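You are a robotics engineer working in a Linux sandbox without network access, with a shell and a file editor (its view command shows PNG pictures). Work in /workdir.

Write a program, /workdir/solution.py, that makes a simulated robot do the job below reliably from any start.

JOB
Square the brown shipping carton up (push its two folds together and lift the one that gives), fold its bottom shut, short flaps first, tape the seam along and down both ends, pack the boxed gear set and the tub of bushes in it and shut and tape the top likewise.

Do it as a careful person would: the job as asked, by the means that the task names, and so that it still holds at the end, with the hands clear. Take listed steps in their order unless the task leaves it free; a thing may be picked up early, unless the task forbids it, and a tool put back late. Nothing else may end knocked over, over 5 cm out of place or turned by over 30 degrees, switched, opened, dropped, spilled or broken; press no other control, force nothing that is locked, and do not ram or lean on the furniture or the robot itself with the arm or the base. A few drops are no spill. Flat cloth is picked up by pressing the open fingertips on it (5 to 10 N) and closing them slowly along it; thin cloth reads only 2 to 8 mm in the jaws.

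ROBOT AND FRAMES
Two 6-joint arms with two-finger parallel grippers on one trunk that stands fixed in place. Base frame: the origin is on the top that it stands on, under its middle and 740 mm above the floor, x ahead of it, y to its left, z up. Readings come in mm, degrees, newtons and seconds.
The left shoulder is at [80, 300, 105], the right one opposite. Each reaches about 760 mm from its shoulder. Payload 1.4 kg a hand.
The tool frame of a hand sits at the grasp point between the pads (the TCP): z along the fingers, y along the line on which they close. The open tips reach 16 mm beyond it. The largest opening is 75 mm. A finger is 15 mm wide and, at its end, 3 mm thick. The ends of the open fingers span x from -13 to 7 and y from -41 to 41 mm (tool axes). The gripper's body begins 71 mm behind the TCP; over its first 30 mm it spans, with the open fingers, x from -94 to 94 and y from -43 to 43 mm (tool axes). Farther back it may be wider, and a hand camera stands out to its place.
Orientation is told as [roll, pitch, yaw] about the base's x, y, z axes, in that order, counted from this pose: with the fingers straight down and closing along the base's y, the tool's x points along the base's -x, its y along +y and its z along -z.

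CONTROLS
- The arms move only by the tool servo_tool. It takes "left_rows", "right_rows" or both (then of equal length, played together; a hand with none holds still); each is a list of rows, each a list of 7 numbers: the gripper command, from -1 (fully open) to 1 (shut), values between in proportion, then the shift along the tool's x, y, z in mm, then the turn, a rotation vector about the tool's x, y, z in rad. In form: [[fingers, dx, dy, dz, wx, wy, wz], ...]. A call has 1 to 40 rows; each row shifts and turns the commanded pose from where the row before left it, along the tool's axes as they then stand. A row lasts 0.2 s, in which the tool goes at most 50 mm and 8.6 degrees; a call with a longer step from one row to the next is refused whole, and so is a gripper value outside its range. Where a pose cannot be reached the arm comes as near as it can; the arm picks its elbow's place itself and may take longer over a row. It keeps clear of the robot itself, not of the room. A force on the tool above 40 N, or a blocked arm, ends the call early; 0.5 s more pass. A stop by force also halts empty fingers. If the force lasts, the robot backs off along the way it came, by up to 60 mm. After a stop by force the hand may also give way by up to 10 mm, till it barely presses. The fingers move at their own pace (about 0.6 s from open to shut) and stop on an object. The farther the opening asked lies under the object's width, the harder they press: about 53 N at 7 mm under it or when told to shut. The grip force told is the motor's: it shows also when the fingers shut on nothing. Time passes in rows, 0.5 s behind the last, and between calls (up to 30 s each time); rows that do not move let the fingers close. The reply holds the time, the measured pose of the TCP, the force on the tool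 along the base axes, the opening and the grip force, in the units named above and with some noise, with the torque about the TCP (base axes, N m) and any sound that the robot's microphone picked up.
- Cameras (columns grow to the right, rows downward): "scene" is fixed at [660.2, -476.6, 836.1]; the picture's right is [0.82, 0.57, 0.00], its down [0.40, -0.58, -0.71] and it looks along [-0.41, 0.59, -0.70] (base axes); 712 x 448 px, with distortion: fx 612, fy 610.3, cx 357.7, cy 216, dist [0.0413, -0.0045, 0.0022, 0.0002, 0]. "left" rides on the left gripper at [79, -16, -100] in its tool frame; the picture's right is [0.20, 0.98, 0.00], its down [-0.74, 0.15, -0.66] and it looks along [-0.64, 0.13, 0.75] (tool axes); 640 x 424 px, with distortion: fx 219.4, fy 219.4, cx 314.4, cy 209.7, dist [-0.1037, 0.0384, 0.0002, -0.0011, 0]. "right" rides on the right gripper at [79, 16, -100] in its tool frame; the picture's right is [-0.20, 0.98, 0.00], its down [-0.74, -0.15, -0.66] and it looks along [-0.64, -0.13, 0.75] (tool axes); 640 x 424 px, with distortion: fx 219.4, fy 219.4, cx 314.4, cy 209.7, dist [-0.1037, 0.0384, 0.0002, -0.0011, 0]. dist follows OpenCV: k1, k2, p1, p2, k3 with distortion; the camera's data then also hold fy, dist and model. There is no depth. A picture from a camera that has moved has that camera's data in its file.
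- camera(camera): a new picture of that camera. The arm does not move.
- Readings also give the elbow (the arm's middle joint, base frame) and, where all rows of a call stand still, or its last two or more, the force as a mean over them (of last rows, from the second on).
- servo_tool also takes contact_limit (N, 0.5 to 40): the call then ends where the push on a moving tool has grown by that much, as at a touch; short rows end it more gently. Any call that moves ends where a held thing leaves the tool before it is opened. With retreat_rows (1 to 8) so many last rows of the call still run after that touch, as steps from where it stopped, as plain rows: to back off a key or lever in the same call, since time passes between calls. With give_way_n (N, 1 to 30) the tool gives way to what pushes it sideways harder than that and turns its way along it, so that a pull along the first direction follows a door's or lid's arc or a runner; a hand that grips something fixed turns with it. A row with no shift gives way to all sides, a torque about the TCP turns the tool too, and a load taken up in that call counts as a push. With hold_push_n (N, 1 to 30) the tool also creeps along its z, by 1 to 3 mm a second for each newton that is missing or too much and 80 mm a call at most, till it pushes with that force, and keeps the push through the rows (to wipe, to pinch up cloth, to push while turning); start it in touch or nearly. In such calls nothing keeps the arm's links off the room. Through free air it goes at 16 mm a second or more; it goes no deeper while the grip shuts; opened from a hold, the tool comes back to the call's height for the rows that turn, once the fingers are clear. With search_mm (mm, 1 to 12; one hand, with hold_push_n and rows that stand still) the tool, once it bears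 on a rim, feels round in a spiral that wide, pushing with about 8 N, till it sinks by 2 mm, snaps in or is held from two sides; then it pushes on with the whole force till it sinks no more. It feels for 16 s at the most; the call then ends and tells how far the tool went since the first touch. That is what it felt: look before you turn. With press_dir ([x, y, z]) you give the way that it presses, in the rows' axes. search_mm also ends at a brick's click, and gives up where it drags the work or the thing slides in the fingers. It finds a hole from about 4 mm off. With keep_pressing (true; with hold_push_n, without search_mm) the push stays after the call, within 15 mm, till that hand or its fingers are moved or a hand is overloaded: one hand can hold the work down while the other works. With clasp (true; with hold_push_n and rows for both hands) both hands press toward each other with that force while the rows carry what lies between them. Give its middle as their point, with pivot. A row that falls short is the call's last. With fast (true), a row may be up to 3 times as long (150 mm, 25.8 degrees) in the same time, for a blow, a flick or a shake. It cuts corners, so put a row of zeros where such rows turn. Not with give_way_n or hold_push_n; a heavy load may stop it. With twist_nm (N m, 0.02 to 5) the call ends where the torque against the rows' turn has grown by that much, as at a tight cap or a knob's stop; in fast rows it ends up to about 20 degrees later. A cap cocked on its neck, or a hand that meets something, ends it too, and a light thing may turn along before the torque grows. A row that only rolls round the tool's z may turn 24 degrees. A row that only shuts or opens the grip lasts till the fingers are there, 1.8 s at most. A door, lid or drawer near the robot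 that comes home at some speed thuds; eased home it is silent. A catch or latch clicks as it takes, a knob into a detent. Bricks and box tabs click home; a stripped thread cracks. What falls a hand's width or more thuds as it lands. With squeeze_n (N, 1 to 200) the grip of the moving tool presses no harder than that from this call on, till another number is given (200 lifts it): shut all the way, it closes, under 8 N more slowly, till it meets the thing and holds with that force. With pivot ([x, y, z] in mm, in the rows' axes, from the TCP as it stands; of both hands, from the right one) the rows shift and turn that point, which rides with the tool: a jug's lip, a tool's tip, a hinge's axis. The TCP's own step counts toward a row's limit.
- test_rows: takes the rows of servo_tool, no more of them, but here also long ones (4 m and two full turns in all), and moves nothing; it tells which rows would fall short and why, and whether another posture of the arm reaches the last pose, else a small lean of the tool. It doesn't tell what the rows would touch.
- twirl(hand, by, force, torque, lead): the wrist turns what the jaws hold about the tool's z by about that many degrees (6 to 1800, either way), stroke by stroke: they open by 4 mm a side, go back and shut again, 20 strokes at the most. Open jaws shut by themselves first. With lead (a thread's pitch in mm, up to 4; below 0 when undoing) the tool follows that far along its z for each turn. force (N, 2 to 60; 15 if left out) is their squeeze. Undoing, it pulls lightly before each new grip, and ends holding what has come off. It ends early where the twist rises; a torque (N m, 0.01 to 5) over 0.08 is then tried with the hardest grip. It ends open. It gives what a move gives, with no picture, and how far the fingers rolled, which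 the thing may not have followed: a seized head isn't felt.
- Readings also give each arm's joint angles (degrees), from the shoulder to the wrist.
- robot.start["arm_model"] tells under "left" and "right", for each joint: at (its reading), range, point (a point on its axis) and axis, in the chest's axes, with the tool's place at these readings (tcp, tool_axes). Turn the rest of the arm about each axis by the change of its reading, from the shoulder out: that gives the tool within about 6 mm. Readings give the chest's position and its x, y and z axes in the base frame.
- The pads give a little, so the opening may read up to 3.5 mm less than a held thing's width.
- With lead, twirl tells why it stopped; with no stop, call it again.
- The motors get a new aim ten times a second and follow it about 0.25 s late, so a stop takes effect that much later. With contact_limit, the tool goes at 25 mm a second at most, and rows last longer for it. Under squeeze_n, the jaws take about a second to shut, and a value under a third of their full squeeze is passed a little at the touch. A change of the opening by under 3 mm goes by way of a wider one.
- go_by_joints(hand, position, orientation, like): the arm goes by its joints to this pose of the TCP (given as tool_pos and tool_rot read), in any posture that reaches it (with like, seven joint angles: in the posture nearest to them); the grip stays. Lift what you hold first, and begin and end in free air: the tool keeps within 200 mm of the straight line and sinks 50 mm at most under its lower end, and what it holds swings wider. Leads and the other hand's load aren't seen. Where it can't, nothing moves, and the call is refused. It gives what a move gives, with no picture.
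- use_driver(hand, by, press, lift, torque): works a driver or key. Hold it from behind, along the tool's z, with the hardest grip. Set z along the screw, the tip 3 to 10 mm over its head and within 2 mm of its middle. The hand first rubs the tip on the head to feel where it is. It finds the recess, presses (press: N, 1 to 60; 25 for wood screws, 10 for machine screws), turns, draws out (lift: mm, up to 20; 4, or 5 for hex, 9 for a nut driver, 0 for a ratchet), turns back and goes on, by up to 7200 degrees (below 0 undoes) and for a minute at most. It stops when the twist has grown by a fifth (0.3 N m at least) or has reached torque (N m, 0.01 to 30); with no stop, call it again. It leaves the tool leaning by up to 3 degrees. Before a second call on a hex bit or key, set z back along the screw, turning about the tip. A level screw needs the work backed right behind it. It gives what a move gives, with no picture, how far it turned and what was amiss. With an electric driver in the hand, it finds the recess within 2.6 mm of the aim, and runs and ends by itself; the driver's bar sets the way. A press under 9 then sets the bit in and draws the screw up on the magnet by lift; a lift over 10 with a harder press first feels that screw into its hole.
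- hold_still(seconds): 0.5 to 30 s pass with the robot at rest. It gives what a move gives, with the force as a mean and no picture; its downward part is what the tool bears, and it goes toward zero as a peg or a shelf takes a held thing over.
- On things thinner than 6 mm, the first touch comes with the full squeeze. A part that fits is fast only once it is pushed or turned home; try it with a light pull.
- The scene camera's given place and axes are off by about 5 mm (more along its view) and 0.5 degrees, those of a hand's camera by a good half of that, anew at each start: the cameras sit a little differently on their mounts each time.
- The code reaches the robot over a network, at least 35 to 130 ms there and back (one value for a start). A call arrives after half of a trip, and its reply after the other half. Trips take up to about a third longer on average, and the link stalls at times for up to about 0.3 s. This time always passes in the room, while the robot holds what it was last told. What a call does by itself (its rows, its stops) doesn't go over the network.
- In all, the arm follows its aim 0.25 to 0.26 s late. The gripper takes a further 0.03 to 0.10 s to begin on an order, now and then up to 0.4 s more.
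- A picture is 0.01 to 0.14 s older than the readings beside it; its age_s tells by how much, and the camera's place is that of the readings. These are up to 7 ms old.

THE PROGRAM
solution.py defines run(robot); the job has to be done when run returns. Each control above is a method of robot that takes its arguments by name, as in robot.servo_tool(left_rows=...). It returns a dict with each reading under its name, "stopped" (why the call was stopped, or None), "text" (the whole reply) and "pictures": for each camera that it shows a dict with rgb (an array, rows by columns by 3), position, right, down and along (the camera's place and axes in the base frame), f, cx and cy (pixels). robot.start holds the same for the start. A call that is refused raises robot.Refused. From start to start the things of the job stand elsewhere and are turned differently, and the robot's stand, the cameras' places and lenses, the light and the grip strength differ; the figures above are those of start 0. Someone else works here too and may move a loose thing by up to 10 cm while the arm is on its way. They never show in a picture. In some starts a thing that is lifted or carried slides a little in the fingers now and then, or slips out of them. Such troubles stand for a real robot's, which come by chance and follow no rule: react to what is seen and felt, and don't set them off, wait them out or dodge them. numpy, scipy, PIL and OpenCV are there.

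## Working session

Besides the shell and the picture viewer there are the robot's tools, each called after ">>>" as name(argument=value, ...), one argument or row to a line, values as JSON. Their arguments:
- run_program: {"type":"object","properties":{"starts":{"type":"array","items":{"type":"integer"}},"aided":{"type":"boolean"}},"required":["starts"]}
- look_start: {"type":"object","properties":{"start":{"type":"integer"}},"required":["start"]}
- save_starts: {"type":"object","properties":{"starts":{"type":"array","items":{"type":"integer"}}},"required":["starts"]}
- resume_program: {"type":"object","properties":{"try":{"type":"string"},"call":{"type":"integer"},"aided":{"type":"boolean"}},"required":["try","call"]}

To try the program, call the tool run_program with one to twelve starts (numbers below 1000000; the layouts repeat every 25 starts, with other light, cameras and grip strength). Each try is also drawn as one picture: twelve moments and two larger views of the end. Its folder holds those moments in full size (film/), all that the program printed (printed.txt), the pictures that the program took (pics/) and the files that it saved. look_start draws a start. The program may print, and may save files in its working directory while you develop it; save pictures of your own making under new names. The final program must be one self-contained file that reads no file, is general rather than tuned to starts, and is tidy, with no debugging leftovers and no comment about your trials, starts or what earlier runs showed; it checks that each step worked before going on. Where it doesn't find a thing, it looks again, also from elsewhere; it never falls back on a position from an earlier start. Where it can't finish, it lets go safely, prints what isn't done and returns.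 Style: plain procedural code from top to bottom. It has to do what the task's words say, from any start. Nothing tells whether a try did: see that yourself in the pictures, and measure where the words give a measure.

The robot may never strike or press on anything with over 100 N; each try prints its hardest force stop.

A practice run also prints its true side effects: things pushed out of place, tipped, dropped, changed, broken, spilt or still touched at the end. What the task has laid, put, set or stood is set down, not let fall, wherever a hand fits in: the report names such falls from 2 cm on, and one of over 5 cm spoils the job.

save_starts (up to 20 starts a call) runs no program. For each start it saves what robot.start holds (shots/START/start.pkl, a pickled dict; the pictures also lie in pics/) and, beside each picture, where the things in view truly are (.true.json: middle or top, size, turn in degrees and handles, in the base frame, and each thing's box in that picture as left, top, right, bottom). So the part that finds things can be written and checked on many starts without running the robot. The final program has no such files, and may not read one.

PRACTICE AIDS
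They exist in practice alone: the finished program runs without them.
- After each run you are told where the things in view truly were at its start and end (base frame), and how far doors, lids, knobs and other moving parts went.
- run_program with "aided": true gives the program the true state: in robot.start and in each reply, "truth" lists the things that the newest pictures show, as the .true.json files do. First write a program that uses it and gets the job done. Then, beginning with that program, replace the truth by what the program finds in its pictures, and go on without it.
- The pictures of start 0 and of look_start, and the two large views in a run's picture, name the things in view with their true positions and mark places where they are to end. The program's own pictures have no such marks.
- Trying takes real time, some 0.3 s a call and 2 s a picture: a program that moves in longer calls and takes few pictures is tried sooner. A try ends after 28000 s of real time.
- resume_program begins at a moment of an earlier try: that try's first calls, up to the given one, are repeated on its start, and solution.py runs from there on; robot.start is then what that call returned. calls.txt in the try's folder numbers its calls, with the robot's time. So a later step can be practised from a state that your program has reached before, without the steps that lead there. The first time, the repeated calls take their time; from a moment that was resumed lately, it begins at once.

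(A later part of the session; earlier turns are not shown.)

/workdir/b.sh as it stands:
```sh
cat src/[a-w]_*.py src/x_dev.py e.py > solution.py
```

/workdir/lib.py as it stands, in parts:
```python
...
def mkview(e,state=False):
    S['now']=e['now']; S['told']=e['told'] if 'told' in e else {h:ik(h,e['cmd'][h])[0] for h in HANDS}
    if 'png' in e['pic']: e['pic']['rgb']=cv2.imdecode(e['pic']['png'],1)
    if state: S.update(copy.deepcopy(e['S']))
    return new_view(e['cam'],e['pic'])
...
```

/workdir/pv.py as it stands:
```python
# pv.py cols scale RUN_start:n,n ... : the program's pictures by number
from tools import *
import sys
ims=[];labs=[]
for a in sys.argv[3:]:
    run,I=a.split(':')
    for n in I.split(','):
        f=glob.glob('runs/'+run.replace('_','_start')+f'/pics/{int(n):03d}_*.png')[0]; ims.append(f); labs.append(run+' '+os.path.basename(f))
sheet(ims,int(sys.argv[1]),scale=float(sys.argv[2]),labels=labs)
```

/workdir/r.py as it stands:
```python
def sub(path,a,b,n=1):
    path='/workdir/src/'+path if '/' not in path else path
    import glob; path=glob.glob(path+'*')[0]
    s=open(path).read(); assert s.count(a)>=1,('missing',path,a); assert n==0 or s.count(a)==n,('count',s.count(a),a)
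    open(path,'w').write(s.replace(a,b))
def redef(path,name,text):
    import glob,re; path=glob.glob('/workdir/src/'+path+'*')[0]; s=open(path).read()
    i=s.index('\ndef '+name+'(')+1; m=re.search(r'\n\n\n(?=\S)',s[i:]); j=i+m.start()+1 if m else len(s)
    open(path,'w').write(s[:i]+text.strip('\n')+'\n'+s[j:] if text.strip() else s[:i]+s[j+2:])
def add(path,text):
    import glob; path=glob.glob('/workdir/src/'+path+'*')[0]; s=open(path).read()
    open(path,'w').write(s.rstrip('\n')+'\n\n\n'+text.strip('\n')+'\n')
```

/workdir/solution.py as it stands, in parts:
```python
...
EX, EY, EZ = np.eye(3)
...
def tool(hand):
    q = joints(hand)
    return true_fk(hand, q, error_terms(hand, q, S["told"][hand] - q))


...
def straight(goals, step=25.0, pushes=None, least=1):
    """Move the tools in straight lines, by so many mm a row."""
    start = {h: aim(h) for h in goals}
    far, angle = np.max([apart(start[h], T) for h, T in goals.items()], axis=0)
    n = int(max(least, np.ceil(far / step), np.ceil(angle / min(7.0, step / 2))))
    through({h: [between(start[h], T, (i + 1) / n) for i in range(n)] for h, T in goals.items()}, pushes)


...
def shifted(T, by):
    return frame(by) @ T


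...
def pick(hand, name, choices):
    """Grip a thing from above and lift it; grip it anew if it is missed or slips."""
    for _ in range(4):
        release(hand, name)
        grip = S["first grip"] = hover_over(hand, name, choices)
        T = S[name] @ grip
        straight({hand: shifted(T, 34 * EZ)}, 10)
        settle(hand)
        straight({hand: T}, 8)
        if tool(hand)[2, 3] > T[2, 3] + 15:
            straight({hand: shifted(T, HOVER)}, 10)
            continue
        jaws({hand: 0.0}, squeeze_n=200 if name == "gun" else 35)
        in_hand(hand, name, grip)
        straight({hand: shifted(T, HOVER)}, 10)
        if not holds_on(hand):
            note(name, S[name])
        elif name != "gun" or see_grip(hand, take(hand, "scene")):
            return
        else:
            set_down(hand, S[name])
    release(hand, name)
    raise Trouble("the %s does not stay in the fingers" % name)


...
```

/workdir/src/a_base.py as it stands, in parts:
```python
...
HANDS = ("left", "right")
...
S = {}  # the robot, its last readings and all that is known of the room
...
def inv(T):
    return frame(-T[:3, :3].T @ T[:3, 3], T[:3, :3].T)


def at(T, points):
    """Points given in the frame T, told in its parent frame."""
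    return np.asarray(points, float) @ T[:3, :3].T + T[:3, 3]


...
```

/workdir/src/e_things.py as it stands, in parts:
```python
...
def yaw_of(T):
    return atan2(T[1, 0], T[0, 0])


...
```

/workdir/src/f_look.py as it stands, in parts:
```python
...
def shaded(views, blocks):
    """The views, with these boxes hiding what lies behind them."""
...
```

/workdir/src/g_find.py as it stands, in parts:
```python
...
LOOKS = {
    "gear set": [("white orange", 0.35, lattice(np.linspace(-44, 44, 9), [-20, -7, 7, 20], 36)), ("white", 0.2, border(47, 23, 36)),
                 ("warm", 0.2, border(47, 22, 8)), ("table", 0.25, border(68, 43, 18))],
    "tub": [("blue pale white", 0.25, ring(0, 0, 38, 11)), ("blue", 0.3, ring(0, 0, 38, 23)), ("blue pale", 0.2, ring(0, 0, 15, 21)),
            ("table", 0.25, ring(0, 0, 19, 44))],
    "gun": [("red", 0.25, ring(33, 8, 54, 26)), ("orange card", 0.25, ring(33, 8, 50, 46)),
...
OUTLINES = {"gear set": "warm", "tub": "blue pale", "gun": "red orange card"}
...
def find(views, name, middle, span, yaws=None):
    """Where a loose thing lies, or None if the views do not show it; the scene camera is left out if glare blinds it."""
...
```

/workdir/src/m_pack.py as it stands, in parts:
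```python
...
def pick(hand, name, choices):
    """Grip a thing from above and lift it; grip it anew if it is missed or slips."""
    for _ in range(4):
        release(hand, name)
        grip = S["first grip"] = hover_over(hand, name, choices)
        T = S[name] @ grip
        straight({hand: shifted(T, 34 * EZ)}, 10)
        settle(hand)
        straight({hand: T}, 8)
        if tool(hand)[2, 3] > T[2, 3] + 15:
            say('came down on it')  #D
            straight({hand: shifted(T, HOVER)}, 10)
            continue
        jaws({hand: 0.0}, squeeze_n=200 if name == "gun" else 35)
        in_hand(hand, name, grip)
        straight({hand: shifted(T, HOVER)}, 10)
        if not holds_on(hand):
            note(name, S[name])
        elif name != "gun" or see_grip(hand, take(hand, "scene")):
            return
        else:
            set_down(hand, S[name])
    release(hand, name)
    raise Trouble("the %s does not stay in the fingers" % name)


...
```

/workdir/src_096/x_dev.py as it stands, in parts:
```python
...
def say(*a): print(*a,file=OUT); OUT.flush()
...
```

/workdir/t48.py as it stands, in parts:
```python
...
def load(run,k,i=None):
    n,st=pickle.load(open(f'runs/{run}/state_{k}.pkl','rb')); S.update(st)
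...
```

View /workdir/v/a.png

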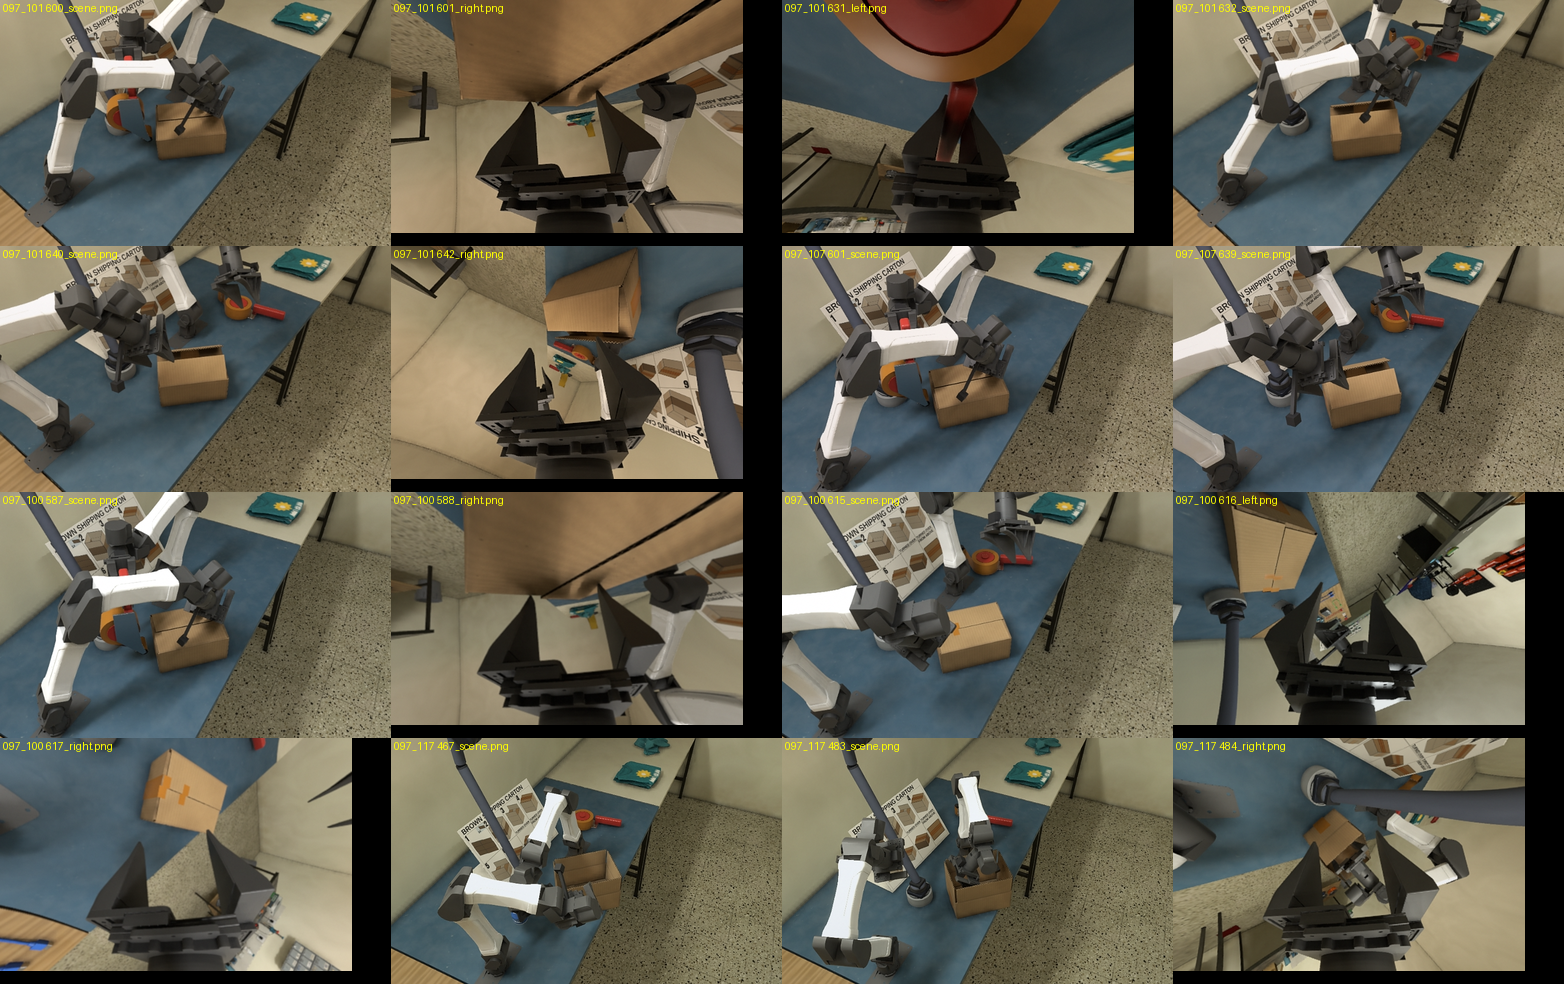

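```bash
cd /workdir && cat > t63.py <<'E'
import lib
from lib import *
import sys
lib.say=lambda *a:0
def setm(m):
    p=LOOKS['gun'][1]; LOOKS['gun'][1]=('orange card' if m else 'orange',)+p[1:]; OUTLINES['gun']='red orange card' if m else 'red orange'
for run in sys.argv[1:]:
    L=pickle.load(open(f'runs/096_start{run}/log.pkl','rb'))
    for i in range(30,len(L)-1):
        e=L[i]
        if e['tag'] in (4,9) and e['cam'] in HANDS and L[i+1]['cam']=='scene' and L[i+1]['call']==e['call']+1 and e['S']['holds'][e['cam']] is None:
            vs=[mkview(L[j],True) for j in (i,i+1)]; vs=shaded(vs,S['things']['carton']); was=S['gun']; out=[]
            for m in (0,1):
                setm(m); out.append(find(vs,'gun',was[:2,3],(40,40),yaw_of(was)+np.arange(-12,13,4)))
            if out[0] is None or out[1] is None: print(run,i,'none',[o is None for o in out]); continue
            D=inv(out[0])@out[1]; print(run,i,e['cam'][0],at(D,[-58,-17,0])[:2]-[-58,-17],round(yaw_of(D),1))
E
(python3 t63.py 41 43 44 45 49 > v/o1.txt & python3 t63.py 54 55 56 62 72 > v/o2.txt; wait); cat v/o1.txt v/o2.txt | tr '\n' '|'; python3 pv.py 4 0.55 097_101:578,584,594,593,657,663,672,671 097_107:578,587,596,595,656,662,672,671
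```

```text
41 63 l [-0.4  0.1] 0.1|41 113 l [-0.6  0.1] 0.1|43 59 l [-1.5  0.4] 0.5|43 109 l [-0.6  0.2] 0.2|43 124 l [-1.1  0.3] 0.5|43 126 l [-1.   0.2] 0.2|44 60 l [-0.3  0.1] 0.3|44 114 l [-0.3  0.3] 0.4|45 60 l [0.4 0.1] 0.1|45 111 l [0.1 0. ] 0.1|49 75 r [1.9 0.4] 0.5|49 81 l [0.3 0.1] 0.1|49 95 r [1.  0.2] 0.3|49 144 r [-0.6  0.1] 0.2|49 150 l [ 0.5 -0.1] -0.1|49 164 r [0.2 0.1] 0.1|54 60 r [-0.1  0.2] -0.3|54 66 l [-0.1  0. ] -0.0|54 80 r [0.2 0. ] 0.0|54 133 r [ 0.2 -0. ] -0.3|54 139 l [-0.2  0. ] -0.0|54 153 r [0.3 0. ] 0.1|55 62 r [ 0.5 -0.1] -0.1|55 68 l [-0.3  0.1] 0.1|55 82 r [1.9 0.7] 0.8|55 133 r [-0.3 -0. ] -0.0|55 139 l [-0.3  0.1] 0.2|55 153 r [0. 0.] 0.1|56 60 r [ 0.3 -0.1] -0.1|56 66 l [0.1 0.3] 0.5|56 80 r [-1.  -0.3] -0.4|56 126 r [ 0.9 -0.1] -0.0|56 132 l [0.  0.2] 0.3|56 146 r [-1.  -0.5] -0.7|62 60 r [4.6 0.8] 0.9|62 66 l [-0.2 -0. ] -0.0|62 80 r [ 0.1 -0. ] -0.0|62 136 r [7.6 0.8] 0.9|62 142 l [-0.3  0. ] 0.0|62 156 r [-0.8 -0.2] -0.1|72 68 r [-1.8  0.1] 0.2|72 74 l [-0.3  0.1] 0.2|72 91 l [-0.3  0.1] 0.1|72 108 l [-0.2  0.1] 0.1|
```

View /workdir/v/a.png

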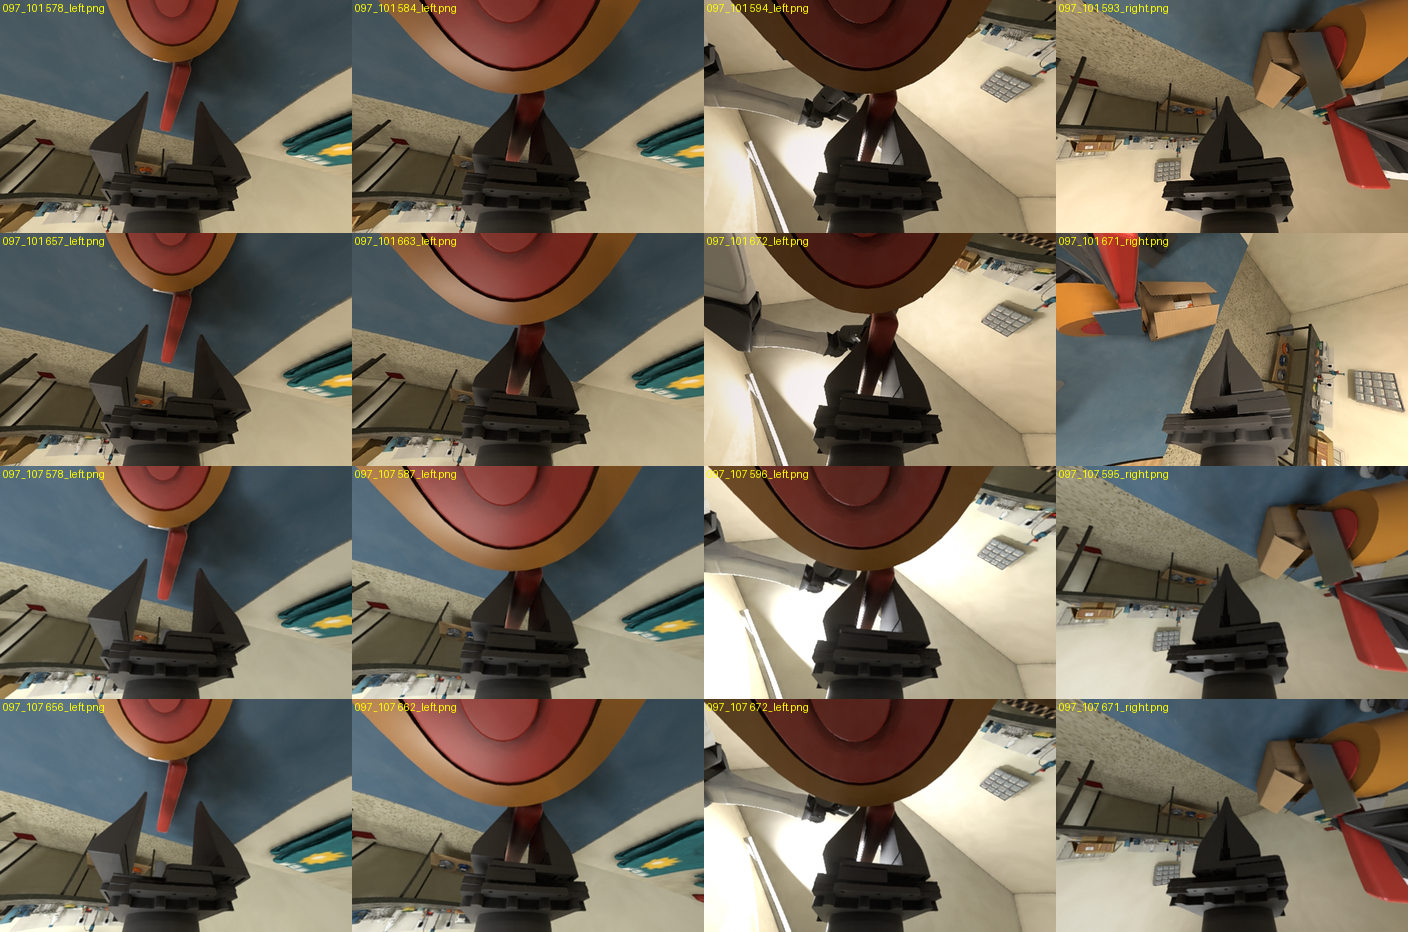

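```bash
cd /workdir && cat > ed.py <<'E'
from r import *
sub('m_','''    """Grip a thing from above and lift it; grip it anew if it is missed or slips."""
    for _ in range(4):''','''    """Grip a thing from above and lift it; grip it anew if it is missed or slips.

    Fingers that have come down on the gun's roll try farther back on its handle.
    """
    back = 0.0
    for _ in range(4):''')
sub('m_','''        T = S[name] @ grip
        straight({hand: shifted(T, 34''','''        T = S[name] @ shifted(grip, -back * EX)
        straight({hand: shifted(T, 34''')
sub('m_','''            say('came down on it')  #D
''','''            say('came down on it', tool(hand)[2, 3] - T[2, 3])  #D
            back += 5.0 * (name == "gun")
''')
E
python3 ed.py; sh b.sh; cat e.py; python3 -c "import ast;ast.parse(open('solution.py').read())"
```

```text
def trial(robot): steps(robot)
```

>>> run_program(
  starts=[100,101,107,122,105,112,115,116,118,119,120,111],
  aided=true,
)

```text
start 100: the program ran to its end; ended at 1198 s after 599 calls; force stops 0; side effects: none; picture: runs/098_start100/film.png
truly, at the start (base frame, mm): brown shipping carton middle [159.0, 55.0, 2.0], turned 87.0 degrees; boxed gear set middle [335.0, -72.0, 18.0], turned 81.0 degrees; brown shipping carton inside top [202.0, 53.0, 79.0], turned 87.0 degrees; brown shipping carton back bottom flap middle [253.0, 201.0, 11.0], turned to 0.0 degrees (shut 90.0, open 0.0); blue plug middle [325.0, -444.0, 7.0], turned -90.0 degrees; blue plug middle [325.0, -496.0, 7.0], turned -90.0 degrees; brown shipping carton back wall middle [166.0, 205.0, 11.0], turned to 178.0 degrees (shut 90.0, open 0.0); blue motor lead middle [201.0, -470.0, 3.0]; brown shipping carton front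 bottom flap middle [246.0, 51.0, 2.0], turned to 0.0 degrees (shut 90.0, open 0.0); brown shipping carton left bottom flap middle [240.0, 21.0, 8.0], turned to 0.0 degrees (shut 90.0, open 0.0); brown shipping carton back top flap middle [80.0, 209.0, 11.0], turned to 0.0 degrees (shut 90.0, open 0.0); red tape gun middle [125.0, 496.0, 29.0], turned -158.0 degrees; brown shipping carton left wall middle [158.0, 25.0, 8.0], turned to 2.0 degrees (shut 90.0, open 0.0); brown shipping carton front top flap middle [73.0, 59.0, 2.0], turned to 0.0 degrees (shut 90.0, open 0.0); brown shipping carton left top flap middle [76.0, 29.0, 8.0], turned to 0.0 degrees (shut 90.0, open 0.0)
truly, at the end (base frame, mm): brown shipping carton middle [204.0, 151.0, 50.0], turned 41.0 degrees; brown shipping carton right top flap middle [302.0, 137.0, 94.0], turned to 90.0 degrees (shut 90.0, open 0.0); brown shipping carton right wall middle [333.0, 160.0, 50.0], turned to 92.3 degrees (shut 90.0, open 0.0); brown shipping carton front top flap middle [229.0, 122.0, 98.0], turned to 90.3 degrees (shut 90.0, open 0.0); blue plug middle [325.0, -444.0, 7.0], turned -90.0 degrees; brown shipping carton back top flap middle [274.0, 60.0, 98.0], turned to 90.3 degrees (shut 90.0, open 0.0); blue plug middle [325.0, -496.0, 7.0], turned -90.0 degrees; brown shipping carton back wall middle [299.0, 31.0, 50.0], turned to 87.7 degrees (shut 90.0, open 0.0); blue motor lead middle [201.0, -470.0, 3.0]; brown shipping carton left top flap middle [200.0, 45.0, 94.0], turned to 90.0 degrees (shut 90.0, open 0.0); red tape gun middle [124.0, 497.0, 29.0], turned -158.0 degrees; brown shipping carton left wall middle [170.0, 22.0, 50.0], turned to 92.3 degrees (shut 90.0, open 0.0)
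truly, parts that move: brown shipping carton back bottom flap turns from 90 (shut) to 0 (open) degrees: 0 at the start, -1.5 to 90.4 on the way, 90 at the end; brown shipping carton back wall turns from 90 (shut) to 0 (open) degrees: 178 at the start, 45 to 178 on the way, 87.7 at the end; brown shipping carton front bottom flap turns from 90 (shut) to 0 (open) degrees: 0 at the start, -1.5 to 90.3 on the way, 90 at the end; brown shipping carton left bottom flap turns from 90 (shut) to 0 (open) degrees: 0 at the start, 0 to 152.6 on the way, 89.7 at the end; brown shipping carton back top flap turns from 90 (shut) to 0 (open) degrees: 0 at the start, -2.3 to 90.3 on the way, 90.3 at the end; brown shipping carton left wall turns from 90 (shut) to 0 (open) degrees: 2 at the start, 2 to 135 on the way, 92.3 at the end; brown shipping carton front top flap turns from 90 (shut) to 0 (open) degrees: 0 at the start, 0 to 90.3 on the way, 90.3 at the end; brown shipping carton left top flap turns from 90 (shut) to 0 (open) degrees: 0 at the start, 0 to 123.1 on the way, 90 at the end

start 101: the program ran to its end; ended at 1302 s after 658 calls; force stops 0; side effects: none; picture: runs/098_start101/film.png
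truly, at the start (base frame, mm): brown shipping carton middle [219.0, 89.0, 2.0], turned 84.0 degrees; boxed gear set middle [315.0, -166.0, 18.0], turned -68.0 degrees; brown shipping carton inside top [261.0, 84.0, 79.0], turned 84.0 degrees; tub of bushes middle [173.0, -105.0, 19.0], turned 152.0 degrees; brown shipping carton back bottom flap middle [322.0, 229.0, 11.0], turned to 0.0 degrees (shut 90.0, open 0.0); brown shipping carton back wall middle [236.0, 238.0, 11.0], turned to 178.0 degrees (shut 90.0, open 0.0); blue plug middle [325.0, -444.0, 7.0], turned -90.0 degrees; blue plug middle [325.0, -496.0, 7.0], turned -90.0 degrees; brown shipping carton front bottom flap middle [305.0, 80.0, 2.0], turned to 0.0 degrees (shut 90.0, open 0.0); brown shipping carton back top flap middle [150.0, 247.0, 11.0], turned to 0.0 degrees (shut 90.0, open 0.0); brown shipping carton left bottom flap middle [298.0, 50.0, 8.0], turned to 0.0 degrees (shut 90.0, open 0.0); blue motor lead middle [201.0, -470.0, 3.0]; brown shipping carton left wall middle [216.0, 59.0, 8.0], turned to 2.0 degrees (shut 90.0, open 0.0); brown shipping carton front top flap middle [133.0, 99.0, 2.0], turned to 0.0 degrees (shut 90.0, open 0.0); red tape gun middle [186.0, 541.0, 29.0], turned -170.0 degrees; brown shipping carton left top flap middle [134.0, 68.0, 8.0], turned to 0.0 degrees (shut 90.0, open 0.0)
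truly, at the end (base frame, mm): brown shipping carton middle [175.0, 155.0, 50.0], turned 47.0 degrees; brown shipping carton right top flap middle [275.0, 152.0, 94.0], turned to 89.9 degrees (shut 90.0, open 0.0); brown shipping carton right wall middle [302.0, 178.0, 50.0], turned to 92.3 degrees (shut 90.0, open 0.0); blue plug middle [325.0, -444.0, 7.0], turned -90.0 degrees; brown shipping carton front top flap middle [203.0, 129.0, 98.0], turned to 90.1 degrees (shut 90.0, open 0.0); brown shipping carton right bottom flap middle [275.0, 152.0, 5.0], turned to 89.7 degrees (shut 90.0, open 0.0); brown shipping carton back top flap middle [255.0, 72.0, 98.0], turned to 90.2 degrees (shut 90.0, open 0.0); blue plug middle [325.0, -496.0, 7.0], turned -90.0 degrees; brown shipping carton back wall middle [283.0, 46.0, 50.0], turned to 87.7 degrees (shut 90.0, open 0.0); blue motor lead middle [201.0, -470.0, 3.0]; brown shipping carton left top flap middle [183.0, 49.0, 94.0], turned to 89.9 degrees (shut 90.0, open 0.0); red tape gun middle [187.0, 545.0, 29.0], turned -170.0 degrees; brown shipping carton left wall middle [156.0, 22.0, 50.0], turned to 92.3 degrees (shut 90.0, open 0.0)
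truly, parts that move: brown shipping carton back bottom flap turns from 90 (shut) to 0 (open) degrees: 0 at the start, -1.5 to 90.4 on the way, 90 at the end; brown shipping carton back wall turns from 90 (shut) to 0 (open) degrees: 178 at the start, 45 to 178 on the way, 87.7 at the end; brown shipping carton front bottom flap turns from 90 (shut) to 0 (open) degrees: 0 at the start, -1.5 to 90.3 on the way, 90 at the end; brown shipping carton back top flap turns from 90 (shut) to 0 (open) degrees: 0 at the start, -2.3 to 90.3 on the way, 90.2 at the end; brown shipping carton left bottom flap turns from 90 (shut) to 0 (open) degrees: 0 at the start, 0 to 153.5 on the way, 89.7 at the end; brown shipping carton left wall turns from 90 (shut) to 0 (open) degrees: 2 at the start, 2 to 135 on the way, 92.3 at the end; brown shipping carton front top flap turns from 90 (shut) to 0 (open) degrees: 0 at the start, -0.1 to 90.3 on the way, 90.1 at the end; brown shipping carton left top flap turns from 90 (shut) to 0 (open) degrees: 0 at the start, 0 to 128.9 on the way, 89.9 at the end
Could not clear the table's middle: the robot stopped short (stopped in row 7 (right hand): the held thing left the tool; the commanded pose is now the measured one)

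start 107: the program ran to its end; ended at 1282 s after 601 calls; force stops 0; side effects: none; picture: runs/098_start107/film.png
truly, at the start (base frame, mm): brown shipping carton middle [215.0, 140.0, 2.0], turned 90.0 degrees; boxed gear set middle [338.0, -114.0, 18.0], turned 129.0 degrees; brown shipping carton inside top [257.0, 140.0, 79.0], turned 90.0 degrees; tub of bushes middle [132.0, -4.0, 19.0], turned -172.0 degrees; brown shipping carton back bottom flap middle [301.0, 290.0, 11.0], turned to 0.0 degrees (shut 90.0, open 0.0); blue plug middle [325.0, -444.0, 7.0], turned -90.0 degrees; brown shipping carton back wall middle [215.0, 290.0, 11.0], turned to 178.0 degrees (shut 90.0, open 0.0); brown shipping carton front bottom flap middle [301.0, 140.0, 2.0], turned to 0.0 degrees (shut 90.0, open 0.0); brown shipping carton left bottom flap middle [297.0, 110.0, 8.0], turned to 0.0 degrees (shut 90.0, open 0.0); blue plug middle [325.0, -496.0, 7.0], turned -90.0 degrees; brown shipping carton left wall middle [215.0, 110.0, 8.0], turned to 2.0 degrees (shut 90.0, open 0.0); brown shipping carton back top flap middle [129.0, 290.0, 11.0], turned to 0.0 degrees (shut 90.0, open 0.0); blue motor lead middle [201.0, -470.0, 3.0]; brown shipping carton front top flap middle [129.0, 140.0, 2.0], turned to 0.0 degrees (shut 90.0, open 0.0); brown shipping carton left top flap middle [133.0, 110.0, 8.0], turned to 0.0 degrees (shut 90.0, open 0.0); red tape gun middle [186.0, 541.0, 29.0], turned -170.0 degrees
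truly, at the end (base frame, mm): brown shipping carton middle [179.0, 148.0, 50.0], turned 42.0 degrees; brown shipping carton right top flap middle [285.0, 139.0, 94.0], turned to 90.0 degrees (shut 90.0, open 0.0); brown shipping carton right wall middle [312.0, 166.0, 50.0], turned to 87.6 degrees (shut 90.0, open 0.0); blue plug middle [325.0, -444.0, 7.0], turned -90.0 degrees; brown shipping carton front top flap middle [205.0, 120.0, 98.0], turned to 90.1 degrees (shut 90.0, open 0.0); brown shipping carton back top flap middle [261.0, 67.0, 98.0], turned to 90.3 degrees (shut 90.0, open 0.0); blue plug middle [325.0, -496.0, 7.0], turned -90.0 degrees; blue motor lead middle [201.0, -470.0, 3.0]; brown shipping carton back wall middle [287.0, 39.0, 50.0], turned to 92.4 degrees (shut 90.0, open 0.0); brown shipping carton left top flap middle [182.0, 48.0, 94.0], turned to 90.0 degrees (shut 90.0, open 0.0); red tape gun middle [187.0, 544.0, 29.0], turned -170.0 degrees; brown shipping carton left wall middle [154.0, 21.0, 50.0], turned to 87.6 degrees (shut 90.0, open 0.0)
truly, parts that move: brown shipping carton back bottom flap turns from 90 (shut) to 0 (open) degrees: 0 at the start, -1.5 to 90.3 on the way, 90 at the end; brown shipping carton back wall turns from 90 (shut) to 0 (open) degrees: 178 at the start, 45 to 178 on the way, 92.4 at the end; brown shipping carton front bottom flap turns from 90 (shut) to 0 (open) degrees: 0 at the start, -1.5 to 90.4 on the way, 90 at the end; brown shipping carton left bottom flap turns from 90 (shut) to 0 (open) degrees: 0 at the start, 0 to 153.5 on the way, 89.7 at the end; brown shipping carton left wall turns from 90 (shut) to 0 (open) degrees: 2 at the start, 2 to 135 on the way, 87.6 at the end; brown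 shipping carton back top flap turns from 90 (shut) to 0 (open) degrees: 0 at the start, -3.7 to 90.3 on the way, 90.3 at the end; brown shipping carton front top flap turns from 90 (shut) to 0 (open) degrees: 0 at the start, 0 to 90.3 on the way, 90.1 at the end; brown shipping carton left top flap turns from 90 (shut) to 0 (open) degrees: 0 at the start, 0 to 128.9 on the way, 90 at the end
Could not fold the top shut: the robot stopped short (out of reach)
Could not draw the left hand back: the robot stopped short (out of reach)

start 122: the program ran to its end; ended at 1478 s after 686 calls; force stops 0; side effects: none; picture: runs/098_start122/film.png
truly, at the start (base frame, mm): brown shipping carton middle [149.0, -34.0, 2.0], turned -113.0 degrees; boxed gear set middle [222.0, 213.0, 18.0], turned 153.0 degrees; brown shipping carton inside top [111.0, -17.0, 79.0], turned -113.0 degrees; tub of bushes middle [8.0, 124.0, 19.0], turned 116.0 degrees; red tape gun middle [290.0, -381.0, 29.0], turned -2.0 degrees; carton leaflet middle [441.0, 65.0, 133.0], turned -87.0 degrees; brown shipping carton back top flap middle [170.0, -206.0, 11.0], turned to 0.0 degrees (shut 90.0, open 0.0); brown shipping carton right top flap middle [154.0, -232.0, 4.0], turned to -0.0 degrees (shut 90.0, open 0.0); brown shipping carton front top flap middle [229.0, -68.0, 2.0], turned to 0.0 degrees (shut 90.0, open 0.0); brown shipping carton left top flap middle [237.0, -39.0, 8.0], turned to 0.0 degrees (shut 90.0, open 0.0); brown shipping carton back wall middle [90.0, -172.0, 11.0], turned to 178.0 degrees (shut 90.0, open 0.0); brown shipping carton left wall middle [161.0, -6.0, 8.0], turned to 2.0 degrees (shut 90.0, open 0.0); brown shipping carton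 right wall middle [78.0, -199.0, 4.0], turned to 2.0 degrees (shut 90.0, open 0.0); brown shipping carton left bottom flap middle [85.0, 26.0, 8.0], turned to 0.0 degrees (shut 90.0, open 0.0); blue motor lead middle [149.0, 620.0, 3.0]; brown shipping carton front bottom flap middle [70.0, 0.0, 2.0], turned to 0.0 degrees (shut 90.0, open 0.0)
truly, at the end (base frame, mm): brown shipping carton middle [264.0, 89.0, 50.0], turned -133.0 degrees; brown shipping carton left top flap middle [255.0, 195.0, 94.0], turned to 90.0 degrees (shut 90.0, open 0.0); brown shipping carton left wall middle [282.0, 222.0, 50.0], turned to 91.9 degrees (shut 90.0, open 0.0); red tape gun middle [293.0, -381.0, 29.0], turned -1.0 degrees; brown shipping carton back top flap middle [183.0, 172.0, 98.0], turned to 90.3 degrees (shut 90.0, open 0.0); brown shipping carton front top flap middle [236.0, 115.0, 98.0], turned to 90.3 degrees (shut 90.0, open 0.0); brown shipping carton back wall middle [154.0, 197.0, 50.0], turned to 88.1 degrees (shut 90.0, open 0.0); carton leaflet middle [441.0, 65.0, 133.0], turned -87.0 degrees; brown shipping carton right top flap middle [164.0, 92.0, 94.0], turned to 90.0 degrees (shut 90.0, open 0.0); brown shipping carton right wall middle [137.0, 65.0, 50.0], turned to 91.9 degrees (shut 90.0, open 0.0); blue motor lead middle [149.0, 620.0, 3.0]
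truly, parts that move: brown shipping carton back top flap turns from 90 (shut) to 0 (open) degrees: 0 at the start, 0 to 90.3 on the way, 90.3 at the end; brown shipping carton right top flap turns from 90 (shut) to 0 (open) degrees: -0 at the start, -0 to 128.8 on the way, 90 at the end; brown shipping carton front top flap turns from 90 (shut) to 0 (open) degrees: 0 at the start, -0.3 to 90.3 on the way, 90.3 at the end; brown shipping carton left top flap turns from 90 (shut) to 0 (open) degrees: 0 at the start, 0 to 124.8 on the way, 90 at the end; brown shipping carton back wall turns from 90 (shut) to 0 (open) degrees: 178 at the start, 45 to 178 on the way, 88.1 at the end; brown shipping carton left wall turns from 90 (shut) to 0 (open) degrees: 2 at the start, 2 to 135 on the way, 91.9 at the end; brown shipping carton right wall turns from 90 (shut) to 0 (open) degrees: 2 at the start, 2 to 135 on the way, 91.9 at the end; brown shipping carton left bottom flap turns from 90 (shut) to 0 (open) degrees: 0 at the start, -2.2 to 150.5 on the way, 89.7 at the end

start 105: the program ran to its end; ended at 1393 s after 683 calls; force stops 0; side effects: none; picture: runs/098_start105/film.png
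truly, at the start (base frame, mm): brown shipping carton middle [153.0, -117.0, 2.0], turned -109.0 degrees; boxed gear set middle [87.0, 91.0, 18.0], turned 99.0 degrees; brown shipping carton inside top [114.0, -103.0, 79.0], turned -109.0 degrees; tub of bushes middle [185.0, 147.0, 19.0], turned 144.0 degrees; brown shipping carton back top flap middle [187.0, -286.0, 11.0], turned to 0.0 degrees (shut 90.0, open 0.0); carton leaflet middle [447.0, -184.0, 133.0], turned -92.0 degrees; brown shipping carton front top flap middle [235.0, -144.0, 2.0], turned to 0.0 degrees (shut 90.0, open 0.0); brown shipping carton left top flap middle [241.0, -115.0, 8.0], turned to 0.0 degrees (shut 90.0, open 0.0); brown shipping carton back wall middle [105.0, -259.0, 11.0], turned to 178.0 degrees (shut 90.0, open 0.0); red tape gun middle [254.0, -521.0, 29.0], turned -8.0 degrees; brown shipping carton left wall middle [163.0, -88.0, 8.0], turned to 2.0 degrees (shut 90.0, open 0.0); brown shipping carton back bottom flap middle [24.0, -231.0, 11.0], turned to 0.0 degrees (shut 90.0, open 0.0); brown shipping carton front bottom flap middle [72.0, -89.0, 2.0], turned to 0.0 degrees (shut 90.0, open 0.0); brown shipping carton left bottom flap middle [85.0, -62.0, 8.0], turned to 0.0 degrees (shut 90.0, open 0.0); blue motor lead middle [149.0, 520.0, 3.0]
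truly, at the end (base frame, mm): brown shipping carton middle [310.0, 38.0, 50.0], turned -137.0 degrees; carton leaflet middle [454.0, -187.0, 133.0], turned -92.0 degrees; brown shipping carton left top flap middle [308.0, 143.0, 94.0], turned to 89.7 degrees (shut 90.0, open 0.0); brown shipping carton left wall middle [336.0, 169.0, 50.0], turned to 91.1 degrees (shut 90.0, open 0.0); brown shipping carton back top flap middle [233.0, 125.0, 98.0], turned to 89.7 degrees (shut 90.0, open 0.0); brown shipping carton back wall middle [207.0, 153.0, 50.0], turned to 88.9 degrees (shut 90.0, open 0.0); brown shipping carton front top flap middle [284.0, 66.0, 98.0], turned to 89.9 degrees (shut 90.0, open 0.0); red tape gun middle [263.0, -529.0, 29.0], turned -7.0 degrees; brown shipping carton right top flap middle [209.0, 48.0, 94.0], turned to 89.7 degrees (shut 90.0, open 0.0); brown shipping carton right wall middle [181.0, 23.0, 50.0], turned to 91.1 degrees (shut 90.0, open 0.0)
truly, parts that move: brown shipping carton back top flap turns from 90 (shut) to 0 (open) degrees: 0 at the start, -1.3 to 90.2 on the way, 89.7 at the end; brown shipping carton front top flap turns from 90 (shut) to 0 (open) degrees: 0 at the start, -0.9 to 90.3 on the way, 89.9 at the end; brown shipping carton left top flap turns from 90 (shut) to 0 (open) degrees: 0 at the start, 0 to 129 on the way, 89.7 at the end; brown shipping carton back wall turns from 90 (shut) to 0 (open) degrees: 178 at the start, 45 to 178 on the way, 88.9 at the end; brown shipping carton left wall turns from 90 (shut) to 0 (open) degrees: 2 at the start, 2 to 135 on the way, 91.1 at the end; brown shipping carton back bottom flap turns from 90 (shut) to 0 (open) degrees: 0 at the start, 0 to 90.4 on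 the way, 90 at the end; brown shipping carton front bottom flap turns from 90 (shut) to 0 (open) degrees: 0 at the start, 0 to 90.4 on the way, 90 at the end; brown shipping carton left bottom flap turns from 90 (shut) to 0 (open) degrees: 0 at the start, 0 to 151.3 on the way, 89.7 at the end

start 112: the program ran to its end; ended at 1437 s after 715 calls; force stops 0; side effects: none; picture: runs/098_start112/film.png
truly, at the start (base frame, mm): brown shipping carton middle [124.0, -107.0, 2.0], turned -90.0 degrees; boxed gear set middle [111.0, 97.0, 18.0], turned 78.0 degrees; brown shipping carton inside top [82.0, -107.0, 79.0], turned -90.0 degrees; tub of bushes middle [216.0, 163.0, 19.0], turned -137.0 degrees; brown shipping carton back top flap middle [211.0, -256.0, 11.0], turned to 0.0 degrees (shut 90.0, open 0.0); carton leaflet middle [501.0, -91.0, 133.0], turned -93.0 degrees; brown shipping carton front top flap middle [210.0, -106.0, 2.0], turned to 0.0 degrees (shut 90.0, open 0.0); red tape gun middle [152.0, -465.0, 29.0], turned -4.0 degrees; brown shipping carton back wall middle [125.0, -257.0, 11.0], turned to 178.0 degrees (shut 90.0, open 0.0); brown shipping carton left top flap middle [206.0, -76.0, 8.0], turned to 0.0 degrees (shut 90.0, open 0.0); blue motor lead middle [149.0, 520.0, 3.0]; brown shipping carton left wall middle [124.0, -77.0, 8.0], turned to 2.0 degrees (shut 90.0, open 0.0); brown shipping carton back bottom flap middle [39.0, -257.0, 11.0], turned to 0.0 degrees (shut 90.0, open 0.0); brown shipping carton front bottom flap middle [38.0, -107.0, 2.0], turned to 0.0 degrees (shut 90.0, open 0.0); brown shipping carton left bottom flap middle [41.0, -77.0, 8.0], turned to 0.0 degrees (shut 90.0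, open 0.0)
truly, at the end (base frame, mm): brown shipping carton left top flap middle [299.0, 142.0, 94.0], turned to 90.0 degrees (shut 90.0, open 0.0); brown shipping carton left wall middle [329.0, 166.0, 50.0], turned to 91.9 degrees (shut 90.0, open 0.0); brown shipping carton back top flap middle [225.0, 128.0, 98.0], turned to 90.3 degrees (shut 90.0, open 0.0); brown shipping carton back wall middle [200.0, 158.0, 50.0], turned to 88.1 degrees (shut 90.0, open 0.0); brown shipping carton front top flap middle [270.0, 66.0, 98.0], turned to 90.3 degrees (shut 90.0, open 0.0); carton leaflet middle [501.0, -91.0, 133.0], turned -93.0 degrees; red tape gun middle [155.0, -464.0, 29.0], turned -2.0 degrees
truly, parts that move: brown shipping carton back top flap turns from 90 (shut) to 0 (open) degrees: 0 at the start, -0.2 to 90.3 on the way, 90.3 at the end; brown shipping carton front top flap turns from 90 (shut) to 0 (open) degrees: 0 at the start, -0.6 to 90.3 on the way, 90.3 at the end; brown shipping carton back wall turns from 90 (shut) to 0 (open) degrees: 178 at the start, 45 to 178 on the way, 88.1 at the end; brown shipping carton left top flap turns from 90 (shut) to 0 (open) degrees: 0 at the start, 0 to 130.3 on the way, 90 at the end; brown shipping carton left wall turns from 90 (shut) to 0 (open) degrees: 2 at the start, 2 to 135 on the way, 91.9 at the end; brown shipping carton back bottom flap turns from 90 (shut) to 0 (open) degrees: 0 at the start, -1.5 to 90.3 on the way, 90 at the end; brown shipping carton front bottom flap turns from 90 (shut) to 0 (open) degrees: 0 at the start, -1.5 to 90.3 on the way, 90 at the end; brown shipping carton left bottom flap turns from 90 (shut) to 0 (open) degrees: 0 at the start, 0 to 150 on the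 way, 89.7 at the end

start 115: the program ran to its end; ended at 1378 s after 674 calls; force stops 0; side effects: none; picture: runs/098_start115/film.png
truly, at the start (base frame, mm): brown shipping carton middle [167.0, -126.0, 2.0], turned -73.0 degrees; boxed gear set middle [43.0, 131.0, 18.0], turned 135.0 degrees; brown shipping carton inside top [126.0, -138.0, 79.0], turned -73.0 degrees; tub of bushes middle [209.0, 141.0, 19.0], turned -153.0 degrees; brown shipping carton back top flap middle [293.0, -243.0, 11.0], turned to 0.0 degrees (shut 90.0, open 0.0); brown shipping carton back wall middle [211.0, -269.0, 11.0], turned to 178.0 degrees (shut 90.0, open 0.0); carton leaflet middle [482.0, -238.0, 133.0], turned -96.0 degrees; brown shipping carton back bottom flap middle [128.0, -294.0, 11.0], turned to 0.0 degrees (shut 90.0, open 0.0); brown shipping carton front top flap middle [249.0, -100.0, 2.0], turned to 0.0 degrees (shut 90.0, open 0.0); brown shipping carton left top flap middle [237.0, -73.0, 8.0], turned to 0.0 degrees (shut 90.0, open 0.0); brown shipping carton left wall middle [158.0, -97.0, 8.0], turned to 2.0 degrees (shut 90.0, open 0.0); red tape gun middle [133.0, -522.0, 29.0], turned 17.0 degrees; brown shipping carton front bottom flap middle [84.0, -151.0, 2.0], turned to 0.0 degrees (shut 90.0, open 0.0); brown shipping carton left bottom flap middle [79.0, -121.0, 8.0], turned to 0.0 degrees (shut 90.0, open 0.0); blue motor lead middle [149.0, 520.0, 3.0]
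truly, at the end (base frame, mm): brown shipping carton middle [303.0, 39.0, 50.0], turned -136.0 degrees; carton leaflet middle [482.0, -238.0, 133.0], turned -96.0 degrees; brown shipping carton left top flap middle [300.0, 145.0, 94.0], turned to 90.0 degrees (shut 90.0, open 0.0); brown shipping carton left wall middle [329.0, 171.0, 50.0], turned to 92.3 degrees (shut 90.0, open 0.0); brown shipping carton back top flap middle [227.0, 126.0, 98.0], turned to 90.2 degrees (shut 90.0, open 0.0); brown shipping carton back wall middle [201.0, 154.0, 50.0], turned to 87.7 degrees (shut 90.0, open 0.0); brown shipping carton front top flap middle [277.0, 66.0, 98.0], turned to 90.3 degrees (shut 90.0, open 0.0); brown shipping carton right top flap middle [204.0, 47.0, 94.0], turned to 90.0 degrees (shut 90.0, open 0.0); red tape gun middle [134.0, -529.0, 29.0], turned 18.0 degrees; blue motor lead middle [149.0, 520.0, 3.0]; brown shipping carton right wall middle [175.0, 22.0, 50.0], turned to 92.3 degrees (shut 90.0, open 0.0)
truly, parts that move: brown shipping carton back top flap turns from 90 (shut) to 0 (open) degrees: 0 at the start, -0.7 to 90.3 on the way, 90.2 at the end; brown shipping carton back wall turns from 90 (shut) to 0 (open) degrees: 178 at the start, 45 to 178 on the way, 87.7 at the end; brown shipping carton back bottom flap turns from 90 (shut) to 0 (open) degrees: 0 at the start, -1.5 to 90.4 on the way, 90 at the end; brown shipping carton front top flap turns from 90 (shut) to 0 (open) degrees: 0 at the start, -0.4 to 90.3 on the way, 90.3 at the end; brown shipping carton left top flap turns from 90 (shut) to 0 (open) degrees: 0 at the start, 0 to 129.9 on the way, 90 at the end; brown shipping carton left wall turns from 90 (shut) to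 0 (open) degrees: 2 at the start, 2 to 135 on the way, 92.3 at the end; brown shipping carton front bottom flap turns from 90 (shut) to 0 (open) degrees: 0 at the start, -1.5 to 90.4 on the way, 90 at the end; brown shipping carton left bottom flap turns from 90 (shut) to 0 (open) degrees: 0 at the start, 0 to 150.2 on the way, 89.7 at the end

start 116: the program ran to its end; ended at 1240 s after 585 calls; force stops 0; side effects: none; picture: runs/098_start116/film.png
truly, at the start (base frame, mm): brown shipping carton middle [280.0, 91.0, 2.0], turned 90.0 degrees; boxed gear set middle [251.0, -62.0, 18.0], turned 176.0 degrees; brown shipping carton inside top [322.0, 91.0, 79.0], turned 90.0 degrees; tub of bushes middle [171.0, -179.0, 19.0], turned -10.0 degrees; brown shipping carton back bottom flap middle [366.0, 242.0, 11.0], turned to 0.0 degrees (shut 90.0, open 0.0); brown shipping carton back wall middle [279.0, 241.0, 11.0], turned to 178.0 degrees (shut 90.0, open 0.0); brown shipping carton front bottom flap middle [367.0, 92.0, 2.0], turned to 0.0 degrees (shut 90.0, open 0.0); brown shipping carton back top flap middle [193.0, 241.0, 11.0], turned to 0.0 degrees (shut 90.0, open 0.0); blue plug middle [325.0, -494.0, 7.0], turned -90.0 degrees; brown shipping carton left bottom flap middle [363.0, 61.0, 8.0], turned to 0.0 degrees (shut 90.0, open 0.0); brown shipping carton left wall middle [280.0, 61.0, 8.0], turned to 2.0 degrees (shut 90.0, open 0.0); blue plug middle [325.0, -546.0, 7.0], turned -90.0 degrees; brown shipping carton front top flap middle [194.0, 91.0, 2.0], turned to 0.0 degrees (shut 90.0, open 0.0); brown shipping carton left top flap middle [198.0, 61.0, 8.0], turned to 0.0 degrees (shut 90.0, open 0.0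); blue motor lead middle [201.0, -520.0, 3.0]; red tape gun middle [91.0, 490.0, 29.0], turned 179.0 degrees
truly, at the end (base frame, mm): brown shipping carton middle [189.0, 152.0, 50.0], turned 43.0 degrees; brown shipping carton right top flap middle [290.0, 142.0, 94.0], turned to 90.0 degrees (shut 90.0, open 0.0); brown shipping carton right wall middle [319.0, 167.0, 50.0], turned to 91.2 degrees (shut 90.0, open 0.0); brown shipping carton front top flap middle [215.0, 124.0, 98.0], turned to 90.3 degrees (shut 90.0, open 0.0); brown shipping carton back top flap middle [266.0, 65.0, 98.0], turned to 90.3 degrees (shut 90.0, open 0.0); blue plug middle [325.0, -494.0, 7.0], turned -90.0 degrees; brown shipping carton back wall middle [292.0, 37.0, 50.0], turned to 88.8 degrees (shut 90.0, open 0.0); blue plug middle [325.0, -546.0, 7.0], turned -90.0 degrees; brown shipping carton left top flap middle [191.0, 47.0, 94.0], turned to 90.0 degrees (shut 90.0, open 0.0); blue motor lead middle [201.0, -520.0, 3.0]; brown shipping carton left wall middle [163.0, 21.0, 50.0], turned to 91.2 degrees (shut 90.0, open 0.0); red tape gun middle [88.0, 490.0, 29.0], turned 177.0 degrees
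truly, parts that move: brown shipping carton back bottom flap turns from 90 (shut) to 0 (open) degrees: 0 at the start, 0 to 90.4 on the way, 90 at the end; brown shipping carton back wall turns from 90 (shut) to 0 (open) degrees: 178 at the start, 45 to 178 on the way, 88.8 at the end; brown shipping carton front bottom flap turns from 90 (shut) to 0 (open) degrees: 0 at the start, 0 to 90.4 on the way, 90 at the end; brown shipping carton back top flap turns from 90 (shut) to 0 (open) degrees: 0 at the start, -1 to 90.3 on the way, 90.3 at the end; brown shipping carton left bottom flap turns from 90 (shut) to 0 (open) degrees: 0 at the start, 0 to 152.5 on the way, 89.7 at the end; brown shipping carton left wall turns from 90 (shut) to 0 (open) degrees: 2 at the start, 2 to 135 on the way, 91.2 at the end; brown shipping carton front top flap turns from 90 (shut) to 0 (open) degrees: 0 at the start, 0 to 90.3 on the way, 90.3 at the end; brown shipping carton left top flap turns from 90 (shut) to 0 (open) degrees: 0 at the start, 0 to 129 on the way, 90 at the end

start 118: the program ran to its end; ended at 1265 s after 611 calls; force stops 0; side effects: none; picture: runs/098_start118/film.png
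truly, at the start (base frame, mm): brown shipping carton middle [215.0, 140.0, 2.0], turned 90.0 degrees; boxed gear set middle [250.0, -59.0, 18.0], turned 42.0 degrees; brown shipping carton inside top [257.0, 140.0, 79.0], turned 90.0 degrees; tub of bushes middle [171.0, -158.0, 19.0], turned 99.0 degrees; brown shipping carton back bottom flap middle [301.0, 290.0, 11.0], turned to 0.0 degrees (shut 90.0, open 0.0); blue plug middle [325.0, -444.0, 7.0], turned -90.0 degrees; brown shipping carton back wall middle [215.0, 290.0, 11.0], turned to 178.0 degrees (shut 90.0, open 0.0); brown shipping carton front bottom flap middle [301.0, 140.0, 2.0], turned to 0.0 degrees (shut 90.0, open 0.0); brown shipping carton left bottom flap middle [297.0, 110.0, 8.0], turned to 0.0 degrees (shut 90.0, open 0.0); blue plug middle [325.0, -496.0, 7.0], turned -90.0 degrees; brown shipping carton left wall middle [215.0, 110.0, 8.0], turned to 2.0 degrees (shut 90.0, open 0.0); brown shipping carton back top flap middle [129.0, 290.0, 11.0], turned to 0.0 degrees (shut 90.0, open 0.0); blue motor lead middle [201.0, -470.0, 3.0]; brown shipping carton front top flap middle [129.0, 140.0, 2.0], turned to 0.0 degrees (shut 90.0, open 0.0); brown shipping carton left top flap middle [133.0, 110.0, 8.0], turned to 0.0 degrees (shut 90.0, open 0.0); red tape gun middle [186.0, 541.0, 29.0], turned -170.0 degrees
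truly, at the end (base frame, mm): brown shipping carton middle [185.0, 156.0, 50.0], turned 44.0 degrees; brown shipping carton right top flap middle [285.0, 147.0, 94.0], turned to 90.0 degrees (shut 90.0, open 0.0); brown shipping carton right wall middle [314.0, 172.0, 50.0], turned to 91.9 degrees (shut 90.0, open 0.0); blue plug middle [325.0, -444.0, 7.0], turned -90.0 degrees; brown shipping carton front top flap middle [211.0, 128.0, 98.0], turned to 90.3 degrees (shut 90.0, open 0.0); blue plug middle [325.0, -496.0, 7.0], turned -90.0 degrees; brown shipping carton back top flap middle [261.0, 69.0, 98.0], turned to 90.2 degrees (shut 90.0, open 0.0); blue motor lead middle [201.0, -470.0, 3.0]; brown shipping carton back wall middle [287.0, 41.0, 50.0], turned to 88.1 degrees (shut 90.0, open 0.0); brown shipping carton left top flap middle [187.0, 50.0, 94.0], turned to 90.0 degrees (shut 90.0, open 0.0); red tape gun middle [179.0, 546.0, 29.0], turned -171.0 degrees; brown shipping carton left wall middle [159.0, 25.0, 50.0], turned to 91.9 degrees (shut 90.0, open 0.0)
truly, parts that move: brown shipping carton back bottom flap turns from 90 (shut) to 0 (open) degrees: 0 at the start, -1.5 to 90.4 on the way, 90 at the end; brown shipping carton back wall turns from 90 (shut) to 0 (open) degrees: 178 at the start, 45 to 178 on the way, 88.1 at the end; brown shipping carton front bottom flap turns from 90 (shut) to 0 (open) degrees: 0 at the start, -1.5 to 90.3 on the way, 90 at the end; brown shipping carton left bottom flap turns from 90 (shut) to 0 (open) degrees: 0 at the start, -0.1 to 151.7 on the way, 89.7 at the end; brown shipping carton left wall turns from 90 (shut) to 0 (open) degrees: 2 at the start, 2 to 135 on the way, 91.9 at the end;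 brown shipping carton back top flap turns from 90 (shut) to 0 (open) degrees: 0 at the start, -2.8 to 90.3 on the way, 90.2 at the end; brown shipping carton front top flap turns from 90 (shut) to 0 (open) degrees: 0 at the start, 0 to 90.3 on the way, 90.3 at the end; brown shipping carton left top flap turns from 90 (shut) to 0 (open) degrees: 0 at the start, 0 to 129 on the way, 90 at the end

start 119: the program ran to its end; ended at 1278 s after 602 calls; force stops 0; side effects: none; picture: runs/098_start119/film.png
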